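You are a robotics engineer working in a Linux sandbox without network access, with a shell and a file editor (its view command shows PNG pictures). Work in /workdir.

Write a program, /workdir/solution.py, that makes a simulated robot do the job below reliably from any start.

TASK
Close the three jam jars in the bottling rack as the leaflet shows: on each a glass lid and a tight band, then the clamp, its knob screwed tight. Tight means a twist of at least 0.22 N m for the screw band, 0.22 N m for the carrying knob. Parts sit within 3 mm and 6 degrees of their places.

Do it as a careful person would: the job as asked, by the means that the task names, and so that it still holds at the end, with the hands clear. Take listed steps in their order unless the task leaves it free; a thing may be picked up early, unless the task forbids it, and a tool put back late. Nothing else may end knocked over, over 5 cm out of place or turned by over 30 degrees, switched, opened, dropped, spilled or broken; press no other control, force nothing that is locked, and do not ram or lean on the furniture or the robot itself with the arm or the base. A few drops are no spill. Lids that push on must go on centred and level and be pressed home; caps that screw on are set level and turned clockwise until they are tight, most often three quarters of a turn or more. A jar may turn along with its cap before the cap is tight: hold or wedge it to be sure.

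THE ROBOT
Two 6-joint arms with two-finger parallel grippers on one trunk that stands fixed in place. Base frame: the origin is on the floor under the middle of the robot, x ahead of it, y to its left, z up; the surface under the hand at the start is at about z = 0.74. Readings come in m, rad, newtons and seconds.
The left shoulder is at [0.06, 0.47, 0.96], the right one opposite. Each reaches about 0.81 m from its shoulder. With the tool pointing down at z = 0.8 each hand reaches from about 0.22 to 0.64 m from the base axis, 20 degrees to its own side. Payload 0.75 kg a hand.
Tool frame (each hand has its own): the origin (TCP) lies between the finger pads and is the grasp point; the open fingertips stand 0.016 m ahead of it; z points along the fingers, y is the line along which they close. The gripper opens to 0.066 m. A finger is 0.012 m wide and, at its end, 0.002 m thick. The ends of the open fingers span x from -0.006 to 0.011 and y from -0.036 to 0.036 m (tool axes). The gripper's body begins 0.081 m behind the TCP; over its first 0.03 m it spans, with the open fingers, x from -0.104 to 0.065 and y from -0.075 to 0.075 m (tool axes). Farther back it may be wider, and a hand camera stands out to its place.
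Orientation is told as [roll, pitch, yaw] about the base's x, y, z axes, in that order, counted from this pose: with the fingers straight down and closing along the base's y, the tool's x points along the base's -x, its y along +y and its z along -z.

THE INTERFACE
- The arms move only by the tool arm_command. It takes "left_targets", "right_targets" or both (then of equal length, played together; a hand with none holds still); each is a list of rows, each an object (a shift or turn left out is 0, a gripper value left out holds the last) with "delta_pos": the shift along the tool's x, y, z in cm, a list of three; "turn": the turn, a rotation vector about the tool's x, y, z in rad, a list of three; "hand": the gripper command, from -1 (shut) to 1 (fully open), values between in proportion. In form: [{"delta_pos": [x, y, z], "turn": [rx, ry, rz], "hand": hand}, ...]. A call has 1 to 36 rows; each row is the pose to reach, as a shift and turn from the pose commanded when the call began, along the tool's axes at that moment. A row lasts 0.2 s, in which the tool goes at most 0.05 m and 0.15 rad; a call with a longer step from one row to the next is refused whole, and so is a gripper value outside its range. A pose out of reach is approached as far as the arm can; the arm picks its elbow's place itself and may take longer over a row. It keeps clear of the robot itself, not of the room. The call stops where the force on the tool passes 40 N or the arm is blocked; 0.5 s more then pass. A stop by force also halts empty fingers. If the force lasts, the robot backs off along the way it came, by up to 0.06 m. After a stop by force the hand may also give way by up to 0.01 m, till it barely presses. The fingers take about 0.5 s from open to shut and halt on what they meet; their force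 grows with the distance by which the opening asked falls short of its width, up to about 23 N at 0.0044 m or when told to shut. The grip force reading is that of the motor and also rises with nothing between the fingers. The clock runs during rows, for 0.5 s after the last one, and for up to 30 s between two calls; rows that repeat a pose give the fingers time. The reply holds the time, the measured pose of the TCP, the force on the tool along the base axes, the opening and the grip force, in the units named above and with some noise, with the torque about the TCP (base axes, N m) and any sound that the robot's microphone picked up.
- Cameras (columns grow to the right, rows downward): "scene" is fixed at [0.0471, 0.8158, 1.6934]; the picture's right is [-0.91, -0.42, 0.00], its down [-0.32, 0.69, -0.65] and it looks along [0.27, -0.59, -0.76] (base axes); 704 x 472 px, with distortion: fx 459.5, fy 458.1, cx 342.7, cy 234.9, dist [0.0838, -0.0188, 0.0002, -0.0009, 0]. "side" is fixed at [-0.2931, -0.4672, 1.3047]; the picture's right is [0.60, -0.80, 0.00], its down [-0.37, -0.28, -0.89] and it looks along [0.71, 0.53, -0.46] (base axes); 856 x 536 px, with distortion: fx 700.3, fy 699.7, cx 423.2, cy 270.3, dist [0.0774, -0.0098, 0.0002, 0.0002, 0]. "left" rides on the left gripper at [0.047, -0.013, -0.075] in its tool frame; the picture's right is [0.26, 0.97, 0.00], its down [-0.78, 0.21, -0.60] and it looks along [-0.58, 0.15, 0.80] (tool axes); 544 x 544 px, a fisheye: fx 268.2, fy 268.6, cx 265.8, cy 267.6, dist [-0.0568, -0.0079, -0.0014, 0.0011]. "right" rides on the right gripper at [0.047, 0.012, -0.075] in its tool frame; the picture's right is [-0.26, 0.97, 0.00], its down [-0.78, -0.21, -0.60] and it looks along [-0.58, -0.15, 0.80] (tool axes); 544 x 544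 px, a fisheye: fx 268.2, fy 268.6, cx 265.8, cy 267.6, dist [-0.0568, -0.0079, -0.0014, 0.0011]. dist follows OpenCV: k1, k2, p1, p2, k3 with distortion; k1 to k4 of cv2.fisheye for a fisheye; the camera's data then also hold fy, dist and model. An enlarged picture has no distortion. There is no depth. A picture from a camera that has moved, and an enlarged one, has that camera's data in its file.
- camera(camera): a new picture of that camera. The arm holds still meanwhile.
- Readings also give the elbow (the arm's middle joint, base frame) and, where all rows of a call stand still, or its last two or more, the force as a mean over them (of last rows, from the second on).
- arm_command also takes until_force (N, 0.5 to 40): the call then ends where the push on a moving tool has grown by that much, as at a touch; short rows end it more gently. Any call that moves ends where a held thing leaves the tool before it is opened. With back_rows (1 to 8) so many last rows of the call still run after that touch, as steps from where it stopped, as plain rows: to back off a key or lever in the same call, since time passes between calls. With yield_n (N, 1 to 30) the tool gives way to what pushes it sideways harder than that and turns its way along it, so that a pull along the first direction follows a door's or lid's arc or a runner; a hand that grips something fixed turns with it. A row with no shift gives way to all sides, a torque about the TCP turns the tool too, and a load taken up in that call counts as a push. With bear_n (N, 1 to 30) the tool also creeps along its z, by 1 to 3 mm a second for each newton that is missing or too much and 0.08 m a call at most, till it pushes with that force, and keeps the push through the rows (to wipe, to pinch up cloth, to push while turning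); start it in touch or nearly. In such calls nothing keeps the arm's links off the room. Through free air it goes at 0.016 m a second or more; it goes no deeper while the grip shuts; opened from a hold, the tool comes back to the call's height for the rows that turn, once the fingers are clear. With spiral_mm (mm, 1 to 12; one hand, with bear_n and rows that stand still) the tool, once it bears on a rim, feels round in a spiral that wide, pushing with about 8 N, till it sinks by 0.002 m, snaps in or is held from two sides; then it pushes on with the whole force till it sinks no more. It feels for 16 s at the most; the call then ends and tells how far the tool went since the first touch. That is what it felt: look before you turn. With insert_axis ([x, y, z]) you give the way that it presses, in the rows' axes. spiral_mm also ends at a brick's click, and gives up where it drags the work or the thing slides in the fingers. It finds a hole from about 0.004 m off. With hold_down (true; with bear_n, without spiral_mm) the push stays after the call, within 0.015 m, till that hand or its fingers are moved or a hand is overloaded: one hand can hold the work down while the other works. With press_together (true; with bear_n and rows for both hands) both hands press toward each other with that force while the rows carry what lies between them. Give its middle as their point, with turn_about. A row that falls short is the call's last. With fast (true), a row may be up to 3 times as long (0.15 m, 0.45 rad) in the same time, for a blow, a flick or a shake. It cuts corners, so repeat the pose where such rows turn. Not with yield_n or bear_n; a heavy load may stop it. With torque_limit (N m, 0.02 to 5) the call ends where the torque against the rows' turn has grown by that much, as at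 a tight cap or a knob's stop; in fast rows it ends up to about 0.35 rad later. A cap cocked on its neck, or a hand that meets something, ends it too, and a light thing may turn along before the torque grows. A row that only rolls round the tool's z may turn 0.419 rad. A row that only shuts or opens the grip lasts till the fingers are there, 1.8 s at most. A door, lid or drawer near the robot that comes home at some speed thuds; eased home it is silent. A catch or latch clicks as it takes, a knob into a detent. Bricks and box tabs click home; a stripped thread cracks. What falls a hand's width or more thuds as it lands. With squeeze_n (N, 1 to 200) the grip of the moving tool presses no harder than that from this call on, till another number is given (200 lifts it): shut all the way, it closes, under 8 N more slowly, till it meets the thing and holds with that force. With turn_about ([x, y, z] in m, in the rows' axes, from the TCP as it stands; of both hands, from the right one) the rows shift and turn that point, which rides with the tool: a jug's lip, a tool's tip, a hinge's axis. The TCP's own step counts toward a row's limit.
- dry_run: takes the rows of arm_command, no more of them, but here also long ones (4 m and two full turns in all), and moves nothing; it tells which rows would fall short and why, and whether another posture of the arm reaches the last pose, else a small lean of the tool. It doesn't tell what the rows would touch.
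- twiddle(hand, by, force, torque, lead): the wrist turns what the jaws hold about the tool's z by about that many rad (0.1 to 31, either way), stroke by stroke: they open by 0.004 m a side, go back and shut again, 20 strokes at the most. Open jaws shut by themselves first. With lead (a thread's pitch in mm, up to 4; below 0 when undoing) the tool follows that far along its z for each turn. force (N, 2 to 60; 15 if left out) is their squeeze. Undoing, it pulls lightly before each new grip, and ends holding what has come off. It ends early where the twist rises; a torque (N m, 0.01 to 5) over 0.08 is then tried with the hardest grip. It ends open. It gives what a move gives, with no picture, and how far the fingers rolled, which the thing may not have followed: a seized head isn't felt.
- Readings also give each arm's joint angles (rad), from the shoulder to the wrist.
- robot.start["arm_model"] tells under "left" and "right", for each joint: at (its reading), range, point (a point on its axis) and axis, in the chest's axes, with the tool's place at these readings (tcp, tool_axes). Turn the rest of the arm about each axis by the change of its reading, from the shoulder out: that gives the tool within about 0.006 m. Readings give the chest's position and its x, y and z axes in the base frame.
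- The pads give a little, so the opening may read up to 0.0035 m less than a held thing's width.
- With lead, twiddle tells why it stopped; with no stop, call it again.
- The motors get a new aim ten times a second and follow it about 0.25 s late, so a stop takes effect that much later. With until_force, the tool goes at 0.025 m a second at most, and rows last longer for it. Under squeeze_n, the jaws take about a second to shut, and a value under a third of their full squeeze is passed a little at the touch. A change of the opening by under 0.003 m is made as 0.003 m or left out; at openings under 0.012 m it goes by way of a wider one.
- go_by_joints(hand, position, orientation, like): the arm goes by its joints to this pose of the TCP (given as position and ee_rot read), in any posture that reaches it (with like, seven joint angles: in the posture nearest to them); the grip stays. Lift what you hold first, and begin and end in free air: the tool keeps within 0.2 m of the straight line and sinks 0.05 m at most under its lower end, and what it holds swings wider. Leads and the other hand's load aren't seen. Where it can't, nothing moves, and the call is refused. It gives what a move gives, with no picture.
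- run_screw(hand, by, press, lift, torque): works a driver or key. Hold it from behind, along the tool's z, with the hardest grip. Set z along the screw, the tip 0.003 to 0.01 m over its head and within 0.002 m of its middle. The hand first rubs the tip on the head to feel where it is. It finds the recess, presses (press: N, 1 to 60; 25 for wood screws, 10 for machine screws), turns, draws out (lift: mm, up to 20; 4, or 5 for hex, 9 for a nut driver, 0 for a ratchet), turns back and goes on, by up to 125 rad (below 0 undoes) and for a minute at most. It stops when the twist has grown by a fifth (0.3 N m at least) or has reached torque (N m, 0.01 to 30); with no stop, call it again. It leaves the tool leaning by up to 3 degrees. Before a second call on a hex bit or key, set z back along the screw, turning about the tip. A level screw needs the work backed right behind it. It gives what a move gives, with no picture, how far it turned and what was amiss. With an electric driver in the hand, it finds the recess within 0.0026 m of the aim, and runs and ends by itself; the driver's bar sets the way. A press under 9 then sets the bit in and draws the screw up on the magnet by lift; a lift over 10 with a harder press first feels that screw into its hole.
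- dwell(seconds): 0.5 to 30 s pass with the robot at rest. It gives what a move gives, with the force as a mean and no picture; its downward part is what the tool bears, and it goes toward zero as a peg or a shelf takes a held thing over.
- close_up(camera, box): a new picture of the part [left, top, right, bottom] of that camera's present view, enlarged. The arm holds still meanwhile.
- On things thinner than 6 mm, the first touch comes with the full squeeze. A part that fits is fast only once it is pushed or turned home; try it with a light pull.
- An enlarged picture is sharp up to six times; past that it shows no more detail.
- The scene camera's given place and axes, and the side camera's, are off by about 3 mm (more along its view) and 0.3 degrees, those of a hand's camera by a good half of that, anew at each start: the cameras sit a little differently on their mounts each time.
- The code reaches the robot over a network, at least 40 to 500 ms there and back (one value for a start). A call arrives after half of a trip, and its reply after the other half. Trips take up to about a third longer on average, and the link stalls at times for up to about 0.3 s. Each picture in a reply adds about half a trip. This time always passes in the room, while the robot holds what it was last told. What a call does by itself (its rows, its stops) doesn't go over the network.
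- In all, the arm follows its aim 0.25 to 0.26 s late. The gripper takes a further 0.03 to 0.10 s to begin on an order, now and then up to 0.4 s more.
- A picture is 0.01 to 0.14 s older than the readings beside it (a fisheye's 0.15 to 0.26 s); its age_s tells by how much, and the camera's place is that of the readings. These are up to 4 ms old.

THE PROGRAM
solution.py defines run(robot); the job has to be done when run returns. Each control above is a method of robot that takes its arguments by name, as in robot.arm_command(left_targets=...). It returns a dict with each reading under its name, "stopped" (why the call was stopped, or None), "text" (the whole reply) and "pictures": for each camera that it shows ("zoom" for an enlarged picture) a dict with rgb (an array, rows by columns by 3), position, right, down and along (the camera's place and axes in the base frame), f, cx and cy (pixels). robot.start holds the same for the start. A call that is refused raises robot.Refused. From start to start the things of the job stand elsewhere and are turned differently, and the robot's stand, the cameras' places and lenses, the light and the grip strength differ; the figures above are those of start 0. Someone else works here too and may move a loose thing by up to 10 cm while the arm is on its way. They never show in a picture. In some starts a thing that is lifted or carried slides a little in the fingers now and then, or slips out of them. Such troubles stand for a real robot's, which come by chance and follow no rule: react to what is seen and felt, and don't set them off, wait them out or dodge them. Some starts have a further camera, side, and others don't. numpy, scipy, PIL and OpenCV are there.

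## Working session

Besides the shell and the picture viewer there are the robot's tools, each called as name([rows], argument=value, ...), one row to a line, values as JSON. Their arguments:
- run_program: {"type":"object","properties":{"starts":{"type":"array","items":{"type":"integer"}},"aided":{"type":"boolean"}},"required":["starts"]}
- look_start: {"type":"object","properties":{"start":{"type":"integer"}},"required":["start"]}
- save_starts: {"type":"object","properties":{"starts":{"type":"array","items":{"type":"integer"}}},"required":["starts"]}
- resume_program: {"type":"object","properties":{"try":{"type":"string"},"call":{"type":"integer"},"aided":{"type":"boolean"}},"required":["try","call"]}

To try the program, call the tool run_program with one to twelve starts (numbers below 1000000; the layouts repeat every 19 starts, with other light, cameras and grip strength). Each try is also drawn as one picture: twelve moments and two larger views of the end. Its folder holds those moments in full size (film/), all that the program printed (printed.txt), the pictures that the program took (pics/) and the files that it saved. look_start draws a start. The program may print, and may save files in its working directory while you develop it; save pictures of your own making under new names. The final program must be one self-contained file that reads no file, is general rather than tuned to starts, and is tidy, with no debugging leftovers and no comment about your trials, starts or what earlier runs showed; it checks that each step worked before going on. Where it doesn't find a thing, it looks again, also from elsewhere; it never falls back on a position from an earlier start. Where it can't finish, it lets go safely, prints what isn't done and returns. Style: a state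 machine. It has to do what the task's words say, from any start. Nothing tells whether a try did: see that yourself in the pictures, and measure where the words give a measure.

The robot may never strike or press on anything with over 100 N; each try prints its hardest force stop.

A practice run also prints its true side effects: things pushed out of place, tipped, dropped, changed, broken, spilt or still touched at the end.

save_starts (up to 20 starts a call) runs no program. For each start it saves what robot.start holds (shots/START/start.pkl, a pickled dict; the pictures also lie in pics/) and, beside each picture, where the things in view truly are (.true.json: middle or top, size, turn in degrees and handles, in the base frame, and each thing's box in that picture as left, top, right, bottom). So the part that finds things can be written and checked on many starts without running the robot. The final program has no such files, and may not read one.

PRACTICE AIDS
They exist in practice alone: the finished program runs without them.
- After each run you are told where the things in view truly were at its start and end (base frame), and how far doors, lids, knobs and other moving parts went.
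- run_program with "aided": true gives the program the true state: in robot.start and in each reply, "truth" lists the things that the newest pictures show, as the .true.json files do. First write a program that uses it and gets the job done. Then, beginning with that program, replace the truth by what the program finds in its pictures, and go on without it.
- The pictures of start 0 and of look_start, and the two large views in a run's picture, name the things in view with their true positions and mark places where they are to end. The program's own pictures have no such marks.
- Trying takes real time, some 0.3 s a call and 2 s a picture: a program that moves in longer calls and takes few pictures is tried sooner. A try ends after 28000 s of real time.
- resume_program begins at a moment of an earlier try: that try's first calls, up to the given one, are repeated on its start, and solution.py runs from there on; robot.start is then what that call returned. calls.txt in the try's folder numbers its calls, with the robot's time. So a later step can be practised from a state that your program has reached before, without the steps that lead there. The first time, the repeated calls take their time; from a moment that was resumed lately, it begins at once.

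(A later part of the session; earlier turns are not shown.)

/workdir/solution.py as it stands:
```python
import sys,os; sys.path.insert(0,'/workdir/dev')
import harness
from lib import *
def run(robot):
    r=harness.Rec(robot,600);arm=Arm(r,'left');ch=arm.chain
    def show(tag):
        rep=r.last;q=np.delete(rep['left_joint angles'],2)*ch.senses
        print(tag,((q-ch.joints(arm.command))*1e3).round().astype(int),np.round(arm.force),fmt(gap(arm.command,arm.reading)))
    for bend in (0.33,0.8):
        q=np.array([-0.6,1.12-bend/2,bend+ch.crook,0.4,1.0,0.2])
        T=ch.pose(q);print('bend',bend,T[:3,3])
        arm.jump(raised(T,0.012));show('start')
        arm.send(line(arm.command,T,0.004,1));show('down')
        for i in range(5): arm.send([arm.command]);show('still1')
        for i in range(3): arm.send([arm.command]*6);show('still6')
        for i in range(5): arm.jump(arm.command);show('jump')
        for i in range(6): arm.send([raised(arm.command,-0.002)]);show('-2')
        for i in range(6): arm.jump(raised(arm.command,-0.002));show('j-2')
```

```bash
cd /workdir && ls && wc -l src/*.py && cat build.py
```

```text
backup
build.py
dev
mont.py
pics
runs
shots
solution.py
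src
start0
t.py
tmp
  154 src/a_geometry.py
  248 src/b_shapes.py
  190 src/c_vision.py
   64 src/d_kinematics.py
   97 src/e_arm.py
   98 src/f_calibration.py
  121 src/g_hand.py
  130 src/h_finding.py
  213 src/i_planning.py
  520 src/j_job.py
 1835 total
"""concatenates src/*.py into one file, without the lines that end in '# dev'"""
import glob,sys
text=''.join(open(f).read() for f in sorted(glob.glob('/workdir/src/*.py')))
text=''.join(l for l in text.splitlines(True) if not l.rstrip().endswith('# dev'))
out=sys.argv[1] if len(sys.argv)>1 else '/workdir/solution.py'
open(out,'w').write(text);compile(text,out,'exec')
assert 'note(' not in text
print(out,text.count('\n'),'lines; longest',max(map(len,text.splitlines())))
```

```bash
cd /workdir && cat src/a_*.py src/b_*.py src/c_*.py
```

```text
import enum
import itertools

import cv2
import numpy as np
from scipy.spatial import ConvexHull
from scipy.spatial.transform import Rotation

MM = 0.001
DEG = np.pi / 180
UP = np.array([0.0, 0.0, 1.0])
TOOL_DOWN = np.diag([-1.0, 1.0, -1.0])
TABLE_Z = 0.74
SAFE_HEIGHT = TABLE_Z + 0.185
FULL_OPENING = 0.066
FINGER_TIP = 0.016
TIPS = UP * FINGER_TIP


# ---------------------------------------------------------------- geometry

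def rot(vector):
    return cv2.Rodrigues(np.asarray(vector, float))[0]


def rot_y(angle):
    return rot([0, angle, 0])


def rot_z(angle):
    return rot([0, 0, angle])


def rotvec(R):
    return Rotation.from_matrix(R).as_rotvec()


def unit(v):
    return v / np.maximum(np.linalg.norm(v, axis=-1, keepdims=True), 1e-12)


def wrap(angle, period=2 * np.pi):
    return (angle + period / 2) % period - period / 2


def heading(v):
    return np.arctan2(v[1], v[0])


def swing(a, b):
    """The shortest rotation that takes direction a to direction b."""
    axis = np.cross(a, b)
    return rot(unit(axis) * np.arctan2(np.linalg.norm(axis), np.dot(a, b)))


def pose(R=None, p=(0, 0, 0)):
    T = np.eye(4)
    T[:3, 3] = p
    if R is not None:
        T[:3, :3] = R
    return T


def spun(angles):
    poses = np.tile(np.eye(4), (len(angles), 1, 1))
    poses[:, :3, :3] = Rotation.from_rotvec(np.outer(angles, UP)).as_matrix()
    return poses


def inv(T):
    return pose(T[:3, :3].T, -T[:3, :3].T @ T[:3, 3])


def apply(T, points):
    return np.asarray(points) @ T[:3, :3].T + T[:3, 3]


def shifted(T, shift):
    T = T.copy()
    T[..., :3, 3] += shift
    return T


def raised(T, height):
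    return shifted(T, UP * height)


def turned(T, R, centre):
    return pose(R, centre - R @ centre) @ T


def tilt(T):
    return np.arccos(np.clip(T[2, 2], -1, 1))


def gap(A, B):
    """The shift and turn, in the outer axes, that lead from pose A to pose B."""
    return np.r_[B[:3, 3] - A[:3, 3], rotvec(B[:3, :3] @ A[:3, :3].T)]


def nudged(T, twist):
    return pose(rot(twist[3:]) @ T[:3, :3], T[:3, 3] + twist[:3])


def carried(twists, offset):
    """The same motions (columns), told about a point that lies an offset away."""
    return np.vstack([twists[:3] + np.cross(twists[3:].T, offset).T, twists[3:]])


def line(A, B, step, turn_step):
    """Evenly spaced poses from A (left out) to B."""
    twist = gap(A, B)
    n = int(np.ceil(max(np.linalg.norm(twist[:3]) / step, np.linalg.norm(twist[3:]) / turn_step, 1)))
    return [nudged(A, twist * (i + 1) / n) for i in range(n)]


def polygon(radius, z, corners, centre=(0, 0)):
    a = np.arange(corners) * 2 * np.pi / corners
    return np.c_[centre[0] + radius * np.cos(a), centre[1] + radius * np.sin(a), np.full(corners, z)]


class Solid:
    """A convex piece of matter, given by its corners in millimetres."""

    def __init__(self, *corners):
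        self.corners = np.vstack(corners) * MM
        planes = np.unique(ConvexHull(self.corners).equations.round(6), axis=0)
        self.normals, self.offsets = planes[:, :3], planes[:, 3]

    def surface(self, spacing):
        """Points all over it, about so far apart."""
        points = []
        for triangle in self.corners[ConvexHull(self.corners).simplices]:
            n = int(2 * np.ptp(triangle, axis=0).max() / spacing) + 1
            points.append([(i, j, n - i - j) for i in range(n + 1) for j in range(n + 1 - i)] @ triangle / n)
        points = np.vstack([self.corners, *points])
        return points[np.unique(np.rint(points / spacing), axis=0, return_index=True)[1]]

    def hides(self, points, eye, margin):
        """Which points cannot be seen from the eye, the solid being grown by the margin."""
        at_eye = self.normals @ eye + self.offsets - margin
        slope = (points - eye) @ self.normals.T
        t = -at_eye / np.where(np.abs(slope) < 1e-9, 1e-9, slope)
        enter = np.where(slope <= -1e-9, t, 0).max(axis=1)
        leave = np.where(slope > -1e-9, t, 1).min(axis=1)
        return np.maximum(enter, 0) < np.minimum(leave, 1)


def prism(radius, z0, z1, corners=16, centre=(0, 0)):
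    return Solid(polygon(radius, z0, corners, centre), polygon(radius, z1, corners, centre))


def box(xs, ys, zs):
    return np.array(list(itertools.product(xs, ys, zs)), float)


# ---------------------------------------------------------------- what the things look like
# Sizes are in millimetres, each thing's origin is the middle of its foot. An edge is a row of:
# point (3), tangent (3), a direction to its coloured side (3), and the colour expected there.

ANY, BLUE, RED, GOLD, DARK, MINT = range(6)
SPINS = np.arange(48) * 7.5 * DEG
SOCKET_CIRCLE = 62
SOCKETS = polygon(SOCKET_CIRCLE, 0, 3)[:, :2]
BOARD_HALF = np.array([310, 150])
BOARD_THICKNESS = 12


def edge_rows(points, tangents, inward, colour):
    rows = np.empty((len(points), 10))
    rows[:, :3], rows[:, 3:6], rows[:, 6:9], rows[:, 9] = points * MM, unit(tangents), unit(inward), colour
    return rows


def curve(points, colour):
    tangents = np.roll(points, -1, 0) - np.roll(points, 1, 0)
    return edge_rows(points, tangents, points.mean(axis=0) - points, colour)


def stack_edges(rings, eye, colour, spacing, creases=(), ridges=False):
    """The silhouette of a convex stack of polygons, and the visible part of the rings named in creases."""
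    rings = np.array(rings)
    after = np.roll(rings, -1, 1)
    middle = rings.mean(axis=(0, 1))
    normals = np.cross(after[:-1] - rings[:-1], rings[1:] - rings[:-1])
    walls = ((eye - rings[:-1]) * normals).sum(axis=2) > 0
    n = rings.shape[1]
    facing = np.vstack([np.full(n, eye[2] < rings[0, 0, 2]), walls, np.full(n, eye[2] > rings[-1, 0, 2])])
    before = np.roll(walls, 1, 1)
    creased = np.isin(np.arange(len(rings)), creases)[:, None]
    groups = [(rings, after, facing[:-1] ^ facing[1:], colour), (rings, after, facing[:-1] & facing[1:] & creased, ANY),
              (rings[:-1], rings[1:], walls ^ before, colour), (rings[:-1], rings[1:], walls & before & ridges, ANY)]
    rows = []
    for starts, ends, chosen, kind in groups:
        a, b = starts[chosen], ends[chosen]
        counts = np.maximum(1, np.round(np.linalg.norm(b - a, axis=1) / spacing)).astype(int)
        which = np.repeat(np.arange(len(a)), counts)
        share = (np.arange(len(which)) - (np.cumsum(counts) - counts)[which] + 0.5) / counts[which]
        points = a[which] + (b - a)[which] * share[:, None]
        rows.append(edge_rows(points, (b - a)[which], middle - points, kind))
    return np.vstack(rows)


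def lathe(profile, corners=48, centre=(0, 0)):
    return [polygon(radius, z, corners, centre) for radius, z in profile]


class Grip:
    """A way to hold a shape: a point of the fingers, depth behind their tips, meets its axis at a height."""

    def __init__(self, height, width, depth=0, leans=range(-36, 55, 6), every=1, first=0, cost=0):
        self.height, self.width, self.depth = height * MM, width * MM, depth * MM
        self.leans, self.cost = np.array(leans) * DEG, cost
        self.allowed = np.arange(len(SPINS)) % every == first
        self.opening = min(self.width + 13 * MM, FULL_OPENING)

    def tools(self, lean, spins):
        """Tool poses in the shape's frame, leaning toward each of the headings in spins."""
        R = rot_y(lean) @ np.diag([1.0, -1, -1])
        point = [4 * MM * np.clip(lean / 0.4, -0.5, 1) * (self.depth == 0), 0, FINGER_TIP - self.depth]
        return spun(spins) @ pose(R, UP * self.height - R @ point)


class Shape:
    """solids: the matter; opaque: what hides its own edges; period: its turn of symmetry.

    contrasts: how it stands out from above at the height level, as (colour, a ring that has more of it,
    a ring that has less, the usual difference); topples: whether it may lie on its side;
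    enough: the least share of its edges that must be met; entry: how far over its place it first engages;
    slides: how far over its place it is let go.
    """
    opaque = ()
    period = None
    topples = False
    slides = 0

    @property
    def turns(self):
        """The SPINS, by index, after which it is the same as before."""
        return range(0, len(SPINS), round(self.period / SPINS[1]) if self.period else 1)

    def visible_edges(self, eye):
        rows = np.vstack(self.edges(eye / MM))
        for solid in self.opaque:
            rows = rows[~solid.hides(rows[:, :3], eye, -0.4 * MM)]
        return rows


class Board(Shape):
    name, height, enough = 'board', BOARD_THICKNESS * MM, 0.33
    solids = [Solid(box([-310, 310], [-150, 150], [0, BOARD_THICKNESS]))]

    def edges(self, eye):
        corners = np.array([[1, 1], [-1, 1], [-1, -1], [1, -1]])
        rings = [np.c_[corners * (BOARD_HALF - inset), np.full(4, z)] for inset, z in ((0.5, 0.5), (0.5, 11.5))]
        return [stack_edges(rings, eye, BLUE, 8)]


class Rack(Shape):
    name, height, period = 'rack', 124 * MM, 120 * DEG
    level, contrasts, enough = 10 * MM, [(BLUE, (0, 95), (105, 125), 2.0)], 0.27
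    solids = opaque = ([prism(99, 0, 9, 32), prism(8, 10, 95), prism(4, 95, 124, 8)]
                       + [prism(34.4, 10, 32, 6, centre) for centre in SOCKETS])

    def edges(self, eye):
        rows = [stack_edges(lathe([(99, 0.3), (100, 2), (100, 8), (98, 10)], 120), eye, BLUE, 6),
                stack_edges(lathe([(8, 45), (8, 95)], 16), eye, ANY, 4),
                stack_edges(lathe([(3.9, 99), (3.9, 123), (3, 124)], 12), eye, ANY, 3)]
        rows[1:] = [part[part[:, 2] > low * MM] for part, low in zip(rows[1:], (45.5, 99.5))]
        return rows + [stack_edges(lathe([(34.4, 10), (34.4, 32)], 6, centre), eye, ANY, 5, creases=[1], ridges=True)
                       for centre in SOCKETS]


class Jar(Shape):
    name, height, period = 'jar', 74 * MM, 60 * DEG
    level, contrasts, topples = 34 * MM, [(RED, (0, 22), (45, 55), 0.7)], True
    enough, entry = 0.24, 22 * MM
    grips = [Grip(63, 43)] + [Grip(height, width, depth, range(-150, 151, 6), 8, first, cost)
                              for height, depth, cost in ((34, 12, 1), (23, 6, 1.6), (14, 3, 2.6)) for width, first in ((58, 4), (50, 0))]
    solids = [Solid(*lathe([(28.9, 0), (28.9, 54), (24, 60)], 6)), prism(21.5, 58, 74)]
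    jam = [lathe([(26, 4), (26, 53), (19.7, 59.5)], 6), lathe([(17, 59.5), (17, 66.5)], 36)]
    opaque = [Solid(*rings) for rings in jam]

    def edges(self, eye):
        body = stack_edges(self.jam[0], eye, RED, 3)
        glass = stack_edges(lathe([(28.9, 0), (28.9, 54)], 6), eye, ANY, 4)
        neck = stack_edges(lathe([(21.5, 60), (21.5, 73.7)], 40), eye, ANY, 3, creases=[1])
        rows = [body[body[:, 2] < 59 * MM], glass[glass[:, 2] < 53.9 * MM], neck[neck[:, 2] > 60.1 * MM]]
        return rows + [curve(self.jam[1][1], RED)]


class Lid(Shape):
    name, height = 'lid', 14 * MM
    level, contrasts = 9 * MM, [(MINT, (0, 10), (15, 23), 0.25)]
    enough, entry, grips = 0.2, 7 * MM, [Grip(7, 43, leans=range(-24, 73, 6))]
    solids = [prism(16.5, 0, 6), prism(21.5, 6, 14)]

    def edges(self, eye):
        gasket = stack_edges(lathe([(21.5, 6), (21.5, 8.7)]), eye, RED, 3, creases=[1])
        glass = stack_edges(lathe([(21.4, 8.7), (21.4, 13), (20.4, 14)]), eye, ANY, 3)
        hole = curve(polygon(16.5, 8.7, 36), RED)
        hole[:, 6:9] *= -1
        return [gasket, glass[glass[:, 2] > 8.8 * MM], hole]


class Band(Shape):
    name, height = 'band', 20 * MM
    level, contrasts = 18 * MM, [(GOLD, (17, 25), (33, 39), 0.6), (DARK, (0, 12), (33, 39), 0.4)]
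    enough, entry, grips, pitch = 0.35, 13 * MM, [Grip(7, 52)], 3.4 * MM
    solids = [prism(26, 0, 20)]

    def edges(self, eye):
        wall = stack_edges(lathe([(26, 0), (26, 17), (25.2, 20)], 60), eye, GOLD, 2.5)
        return [wall, curve(polygon(16, 20, 40), ANY)]


class Clamp(Shape):
    name, height, period = 'clamp', 16 * MM, 120 * DEG
    level, contrasts = 16 * MM, [(DARK, (0, 4), (7, 11), 0.7)]
    enough, entry, grips, slides = 0.3, 29 * MM, [Grip(8, 26)], 2.5 * MM
    blade = np.array([[10, -7.5], [66, -9.5], [70.5, -7], [72.5, 0], [70.5, 7], [66, 9.5], [10, 7.5]])
    blades = [[np.c_[corners, np.full(7, z)] @ rot_z(k * 120 * DEG).T for z in (0, 4)]
              for k, corners in enumerate([blade] * 3)]
    solids = opaque = [prism(13, 0, 16)] + [Solid(*rings) for rings in blades]

    def edges(self, eye):
        arms = np.vstack([stack_edges(rings, eye, ANY, 3.5) for rings in self.blades])
        hub = stack_edges(lathe([(13, 4), (13, 16)], 36), eye, ANY, 2, creases=[1])
        return [arms[np.hypot(arms[:, 0], arms[:, 1]) > 15 * MM], hub[hub[:, 2] > 4.1 * MM],
                curve(polygon(4.6, 16, 16), ANY)]


class Knob(Shape):
    name, height, period = 'knob', 34 * MM, 45 * DEG
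    level, contrasts, topples = 26 * MM, [(DARK, (0, 15), (26, 32), 0.8)], True
    enough, entry, grips, pitch = 0.33, 6 * MM, [Grip(21, 36)], 1.25 * MM
    solids = [prism(11, 0, 19), prism(18, 19, 34)]
    opaque = [prism(11, 0, 19), prism(17, 19, 31)]
    lobes = 17.3 + 0.7 * np.cos(8 * np.arange(48) * 2 * np.pi / 48)

    def edges(self, eye):
        head = stack_edges(lathe([(self.lobes, 19), (self.lobes, 31), (self.lobes - 2.6, 34)]), eye, DARK, 2.5)
        head = head[~self.opaque[0].hides(2 * head[:, :3] - eye * MM, eye * MM, MM)]
        shank = stack_edges(lathe([(11, 0), (11, 19)], 28), eye, DARK, 2.5)
        return [head, shank[shank[:, 2] < 18.9 * MM]]


BOARD, RACK, JAR, LID, BAND, CLAMP, KNOB = Board(), Rack(), Jar(), Lid(), Band(), Clamp(), Knob()

FINGER = Solid(box([-6, 8], [0, 2.5], [16]), box([-27, 22], [4, 26], [-32]), box([-32, 31], [5, 31], [-48]),
               box([-32, 31], [6, 32], [-58]), box([-22, 22], [8, 32], [-80]))
HAND_BODY = [Solid(box([-28, 24], [-78, 78], [-110, -73])), Solid(box([-104, 0], [-25, 25], [-150, -81]))]
CAMERA_AND_WRIST = [Solid(box([38, 66], [-26, 26], [-97, -70])), Solid(box([-35, 35], [-35, 35], [-240, -110]))]
FINGER_POINTS = np.vstack([FINGER.surface(6 * MM), [p for p in FINGER.surface(2.5 * MM) if p[2] > 0]])
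BODY_POINTS = np.vstack([solid.surface(9 * MM) for solid in HAND_BODY + CAMERA_AND_WRIST])
PLATFORM = box([0, 0.195], [-1, 1], [0.85])
COUNTER_CORNER = np.array([0.015, -0.33, 0.16])


def hand_solids(opening):
    """The gripper's pieces as (pose in the tool frame, solid)."""
    fingers = [(pose(np.diag([1.0, side, 1.0]), [0, side * opening / 2, 0]), FINGER) for side in (1, -1)]
    return fingers + [(np.eye(4), solid) for solid in HAND_BODY]


def hand_points(opening):
    finger = FINGER_POINTS + [0, opening / 2, 0]
    return np.vstack([finger, finger * [1, -1, 1], BODY_POINTS])


def counter_room(board, points):
    """By how much points keep more than a safe distance from the counter, whose top overhangs the table's right end."""
    x, y, z = (points - board.T[:3, 3] - COUNTER_CORNER).T
    return np.max([-x, y + np.clip(-z - 0.03, 0, 0.02), z], axis=0).min() - 10 * MM


class Thing:
    """A shape at a pose; merit tells how well it was last seen."""

    def __init__(self, shape, T, merit=0):
        self.shape, self.T, self.merit = shape, T, merit

    @property
    def middle(self):
        return apply(self.T, [0, 0, self.shape.height / 2])

    def pieces(self):
        return [(self.T, solid) for solid in self.shape.solids]

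    def moved(self, motion):
        return Thing(self.shape, motion @ self.T, self.merit)

    def turned(self, R, centre):
        return self.moved(turned(np.eye(4), R, centre))

    def levelled(self, most):
        """The thing set upright, unless it is tilted by more than so much."""
        return self if tilt(self.T) > most else self.turned(swing(self.T[:3, 2], UP), self.middle)

    def over(self, tool):
        """How far its top stands over the fingertips of a tool."""
        return max(apply(T, solid.corners)[:, 2].max() for T, solid in self.pieces()) - apply(tool, TIPS)[2]


# ---------------------------------------------------------------- pictures, and fitting shapes to them

def colour_cues(rgb):
    """How blue, red, golden, dark and mint colours are, whatever the light."""
    r, g, b = np.moveaxis(np.log(rgb + 12.0), -1, 0)
    return np.stack([0 * r, b - r, 1.5 * r - 2.4 * g + 0.9 * b, (r + g) / 2 - b, -(r + g + b) / 3, 1.4 * g - r], axis=-1)


class View:
    """A picture with its lens, its camera's pose T, and the solids that ride in front of that camera."""

    def __init__(self, picture):
        self.rgb = cv2.GaussianBlur(picture['rgb'].astype(np.float32), (0, 0), 0.6)
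        u, _, vt = np.linalg.svd(np.array([picture['right'], picture['down'], picture['along']]).T)
        self.T = pose(u @ vt, picture['position'])
        self.focal = np.array([picture['f'], picture.get('fy', picture['f'])])
        self.centre = np.array([picture['cx'], picture['cy']])
        self.dist = picture.get('dist', np.zeros(5))
        self.fisheye = picture.get('model') == 'fisheye'
        self.riders = []

    def project(self, points):
        X = (np.asarray(points) - self.T[:3, 3]) @ self.T[:3, :3]
        k = self.dist
        if self.fisheye:
            r = np.maximum(np.hypot(X[..., 0], X[..., 1]), 1e-9)
            angle = np.minimum(np.arctan2(r, X[..., 2]), 1.6)
            a2 = angle * angle
            flat = X[..., :2] * (angle * (1 + a2 * (k[0] + a2 * (k[1] + a2 * (k[2] + a2 * k[3])))) / r)[..., None]
        else:
            flat = np.clip(X[..., :2] / np.maximum(X[..., 2:], 1e-3), -1.4, 1.4)
            x, y = flat[..., 0], flat[..., 1]
            r2 = x * x + y * y
            skew = np.stack([2 * k[2] * x * y + k[3] * (r2 + 2 * x * x), 2 * k[3] * x * y + k[2] * (r2 + 2 * y * y)], -1)
            flat = flat * (1 + r2 * (k[0] + r2 * (k[1] + r2 * k[4])))[..., None] + skew
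        return flat * self.focal + self.centre

    def shows(self, pixels, border=5):
        height, width = self.rgb.shape[:2]
        inside = ((pixels > border) & (pixels < [width - 1 - border, height - 1 - border])).all(axis=-1)
        if self.fisheye:
            inside &= np.linalg.norm(pixels - self.centre, axis=-1) < 1.02 * self.focal[0] - border
        return inside

    def sees(self, points, things=(), margin=1.0 * MM):
        """Which points lie in the picture and behind neither the hand nor one of the things."""
        seen = self.shows(self.project(points))
        pieces = [(self.T @ T, solid) for T, solid in self.riders] + [p for thing in things for p in thing.pieces()]
        for T, solid in pieces:
            back = inv(T)
            seen[seen] = ~solid.hides(apply(back, points[seen]), apply(back, self.T[:3, 3]), margin)
        return seen

    def sample(self, pixels, image=None):
        pixels = pixels.astype(np.float32)
        image = self.rgb if image is None else image
        return cv2.remap(image, pixels[..., 0], pixels[..., 1], cv2.INTER_LINEAR, borderMode=cv2.BORDER_REPLICATE)


class Trace:
    """The edges that some things should show in a view, and the steps in colour found across each."""
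    STEP = 0.5

    def __init__(self, view, things, others, reach):
        self.view = view
        rows = []
        for thing in things:
            edges = thing.shape.visible_edges(apply(inv(thing.T), view.T[:3, 3]))
            edges[:, :9] = (edges[:, :9].reshape(-1, 3) @ thing.T[:3, :3].T).reshape(-1, 9)
            edges[:, :3] += thing.T[:3, 3]
            cover = [other for other in (*things, *others) if other is not thing and other.shape is not BOARD]
            rows.append(edges[view.sees(edges[:, :3], cover)])
        rows = np.vstack(rows)
        self.points = rows[:, :3]
        self.pixels = view.project(self.points)
        along = unit(view.project(self.points + rows[:, 3:6] * 1e-4) - self.pixels)
        normal = along[:, ::-1] * [1, -1]
        inward = view.project(self.points + rows[:, 6:9] * 1e-4) - self.pixels
        self.normal = normal * np.where((normal * inward).sum(axis=1) < 0, -1, 1)[:, None]
        self.offsets = np.arange(-np.ceil(reach), np.ceil(reach) + 0.1, self.STEP)
        self.strength = self.places = np.zeros((len(rows), len(self.offsets)))
        if len(rows):
            self.measure(along, rows[:, 9].astype(int))

    def measure(self, along, colours):
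        steps = np.arange(-5, len(self.offsets) + 5) * self.STEP + self.offsets[0]
        spots = self.pixels[:, None] + self.normal[:, None] * steps[:, None]
        lanes = [self.view.sample(spots + along[:, None] * side) for side in (-1, 0, 1)]
        profile = sum(lanes) / 3
        level = profile.mean(axis=2, keepdims=True)
        shade = (level + 12) / (level.mean(axis=1, keepdims=True) + 12)
        toned = (profile + 12) / np.where(colours[:, None, None] == BLUE, np.sqrt(shade), 1)
        slope = np.linalg.norm(toned[:, 5:-3] - toned[:, 3:-5], axis=2)
        sideways = np.linalg.norm(lanes[2] - lanes[0], axis=2)[:, 5:-5] / 2
        before, here, after = slope[:, :-2], slope[:, 1:-1], slope[:, 2:]
        peak = (here > before) & (here >= after)
        bend = np.maximum(2 * here - before - after, 1e-6)
        self.places = self.offsets + self.STEP * np.where(peak, (after - before) / (2 * bend), 0)
        floor = 2.0 + 0.035 * profile[:, 5:-5].mean(axis=2)
        cue = np.take_along_axis(colour_cues(profile), colours[:, None, None], axis=2)[..., 0]
        fitting = np.where(colours[:, None] == ANY, 0.7, np.clip((cue[:, 8:-2] - cue[:, 2:-8]) / 0.08, 0.1, 1))
        self.strength = peak * fitting * here ** 2 / (here ** 2 + floor ** 2 + (2 * sideways) ** 2)
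        self.strength *= np.sqrt(here / (cv2.dilate(here, np.ones((1, 13))) + 1e-6))

    def lever(self, centre, basis):
        """Pixels that each edge moves along its normal per unit of each twist (about centre) in the basis."""
        moves = basis[:, None, :3] + np.cross(basis[:, None, 3:], self.points - centre)
        return (((self.view.project(self.points + moves * 0.01) - self.pixels) * self.normal).sum(axis=2) * 100).T

    def match(self, expected, width):
        """Where each edge is found near its expected offset, and how surely."""
        odds = self.strength ** 2 * np.exp(-0.5 * ((self.places - expected[:, None]) / width) ** 2)
        total = odds.sum(axis=1)
        return (odds * self.places).sum(axis=1) / np.maximum(total, 1e-9), total / (total + 0.15)

    def support(self, width=0.9):
        return (self.strength * np.exp(-0.5 * (self.places / width) ** 2)).max(axis=1)


def freedom(shift, turn, R=np.eye(3)):
    """Twists, one standard deviation each, along and about the axes R; those of size 0 are left out."""
    sizes = np.r_[np.broadcast_to(shift, 3), np.broadcast_to(turn, 3)]
    return (np.kron(np.eye(2), R.T) * sizes[:, None])[sizes > 0]


def motion(twist, centre):
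    return shifted(turned(np.eye(4), rot(twist[3:]), centre), twist[:3])


class Fit:
    """Moves things as one, within the freedom given, till their edges lie on those in the views.

    move: the motion found; quality: the share of the edges that is met; count: the edges in sight;
    information: how well each twist of the basis is known.
    """
    EDGE_NOISE = 1.5

    def __init__(self, views, things, basis, centre, others=(), widths=(3.0, 1.8, 1.0), start=None):
        self.x = np.zeros(len(basis)) if start is None else start
        self.information = np.eye(len(basis))
        for width in (*widths, None):
            twist = self.x @ basis
            self.move = motion(twist, centre)
            moved = [thing.moved(self.move) for thing in things]
            self.traces = [Trace(view, moved, others, 2.5 * (width or 1) + 1) for view in views]
            if width:
                self.settle([trace.lever(centre + twist[:3], basis) for trace in self.traces], width)
        support = np.concatenate([trace.support() for trace in self.traces])
        self.count = len(support)
        self.quality = support.sum() / (self.count + 5)
        self.merit = self.quality - 0.004 * self.x @ self.x

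    def settle(self, levers, width):
        step = np.zeros(len(self.x))
        for narrow in (1, 1, 0.8, 0.7):
            self.information, pull = np.eye(len(step)), -self.x
            for trace, lever in zip(self.traces, levers):
                found, weight = trace.match(lever @ step, width * narrow)
                weighted = lever.T * weight / (self.EDGE_NOISE * max(width, 1)) ** 2
                self.information, pull = self.information + weighted @ lever, pull + weighted @ found
            step = np.linalg.solve(self.information, pull)
        self.x = self.x + step


def search(views, things, basis, centre, others=(), tries=4):
    """The best of several fits, begun at the most promising of many poses spread over the freedom."""
    spreads = [np.linalg.norm(Trace(view, things, others, 1).lever(centre, basis), axis=1) for view in views]
    spread = np.percentile(np.concatenate(spreads + [[1.0]]), 80)
    blur = max(1.0, spread / 4)
    samples = np.random.default_rng(0).normal(size=(2500, len(basis)))
    samples[0] = 0
    score, count = np.zeros(len(samples)), 5
    for view in views:
        trace = Trace(view, things, others, min(3 * spread + 2, 70))
        if len(trace.points):
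            bell = np.exp(-0.5 * ((trace.offsets[:, None] - trace.offsets) / blur) ** 2)
            table = np.cbrt(trace.strength ** 3 @ bell ** 3)
            index = np.rint((trace.lever(centre, basis) @ samples.T - trace.offsets[0]) / trace.STEP).astype(int)
            score += np.take_along_axis(np.minimum(table, 1), np.clip(index, 0, len(bell) - 1), axis=1).sum(axis=0)
            count += len(table)
    score = score / count - 0.004 * (samples ** 2).sum(axis=1)
    widths = tuple(w for w in (9.0, 5.0, 3.0) if w < 2.2 * blur) + (1.8, 1.0)
    fits = []
    for _ in range(tries):
        best = samples[np.argmax(score)]
        score[np.linalg.norm(samples - best, axis=1) < 1] = -np.inf
        fits.append(Fit(views, things, basis, centre, others, widths, best))
    return max(fits, key=lambda fit: fit.merit)
```

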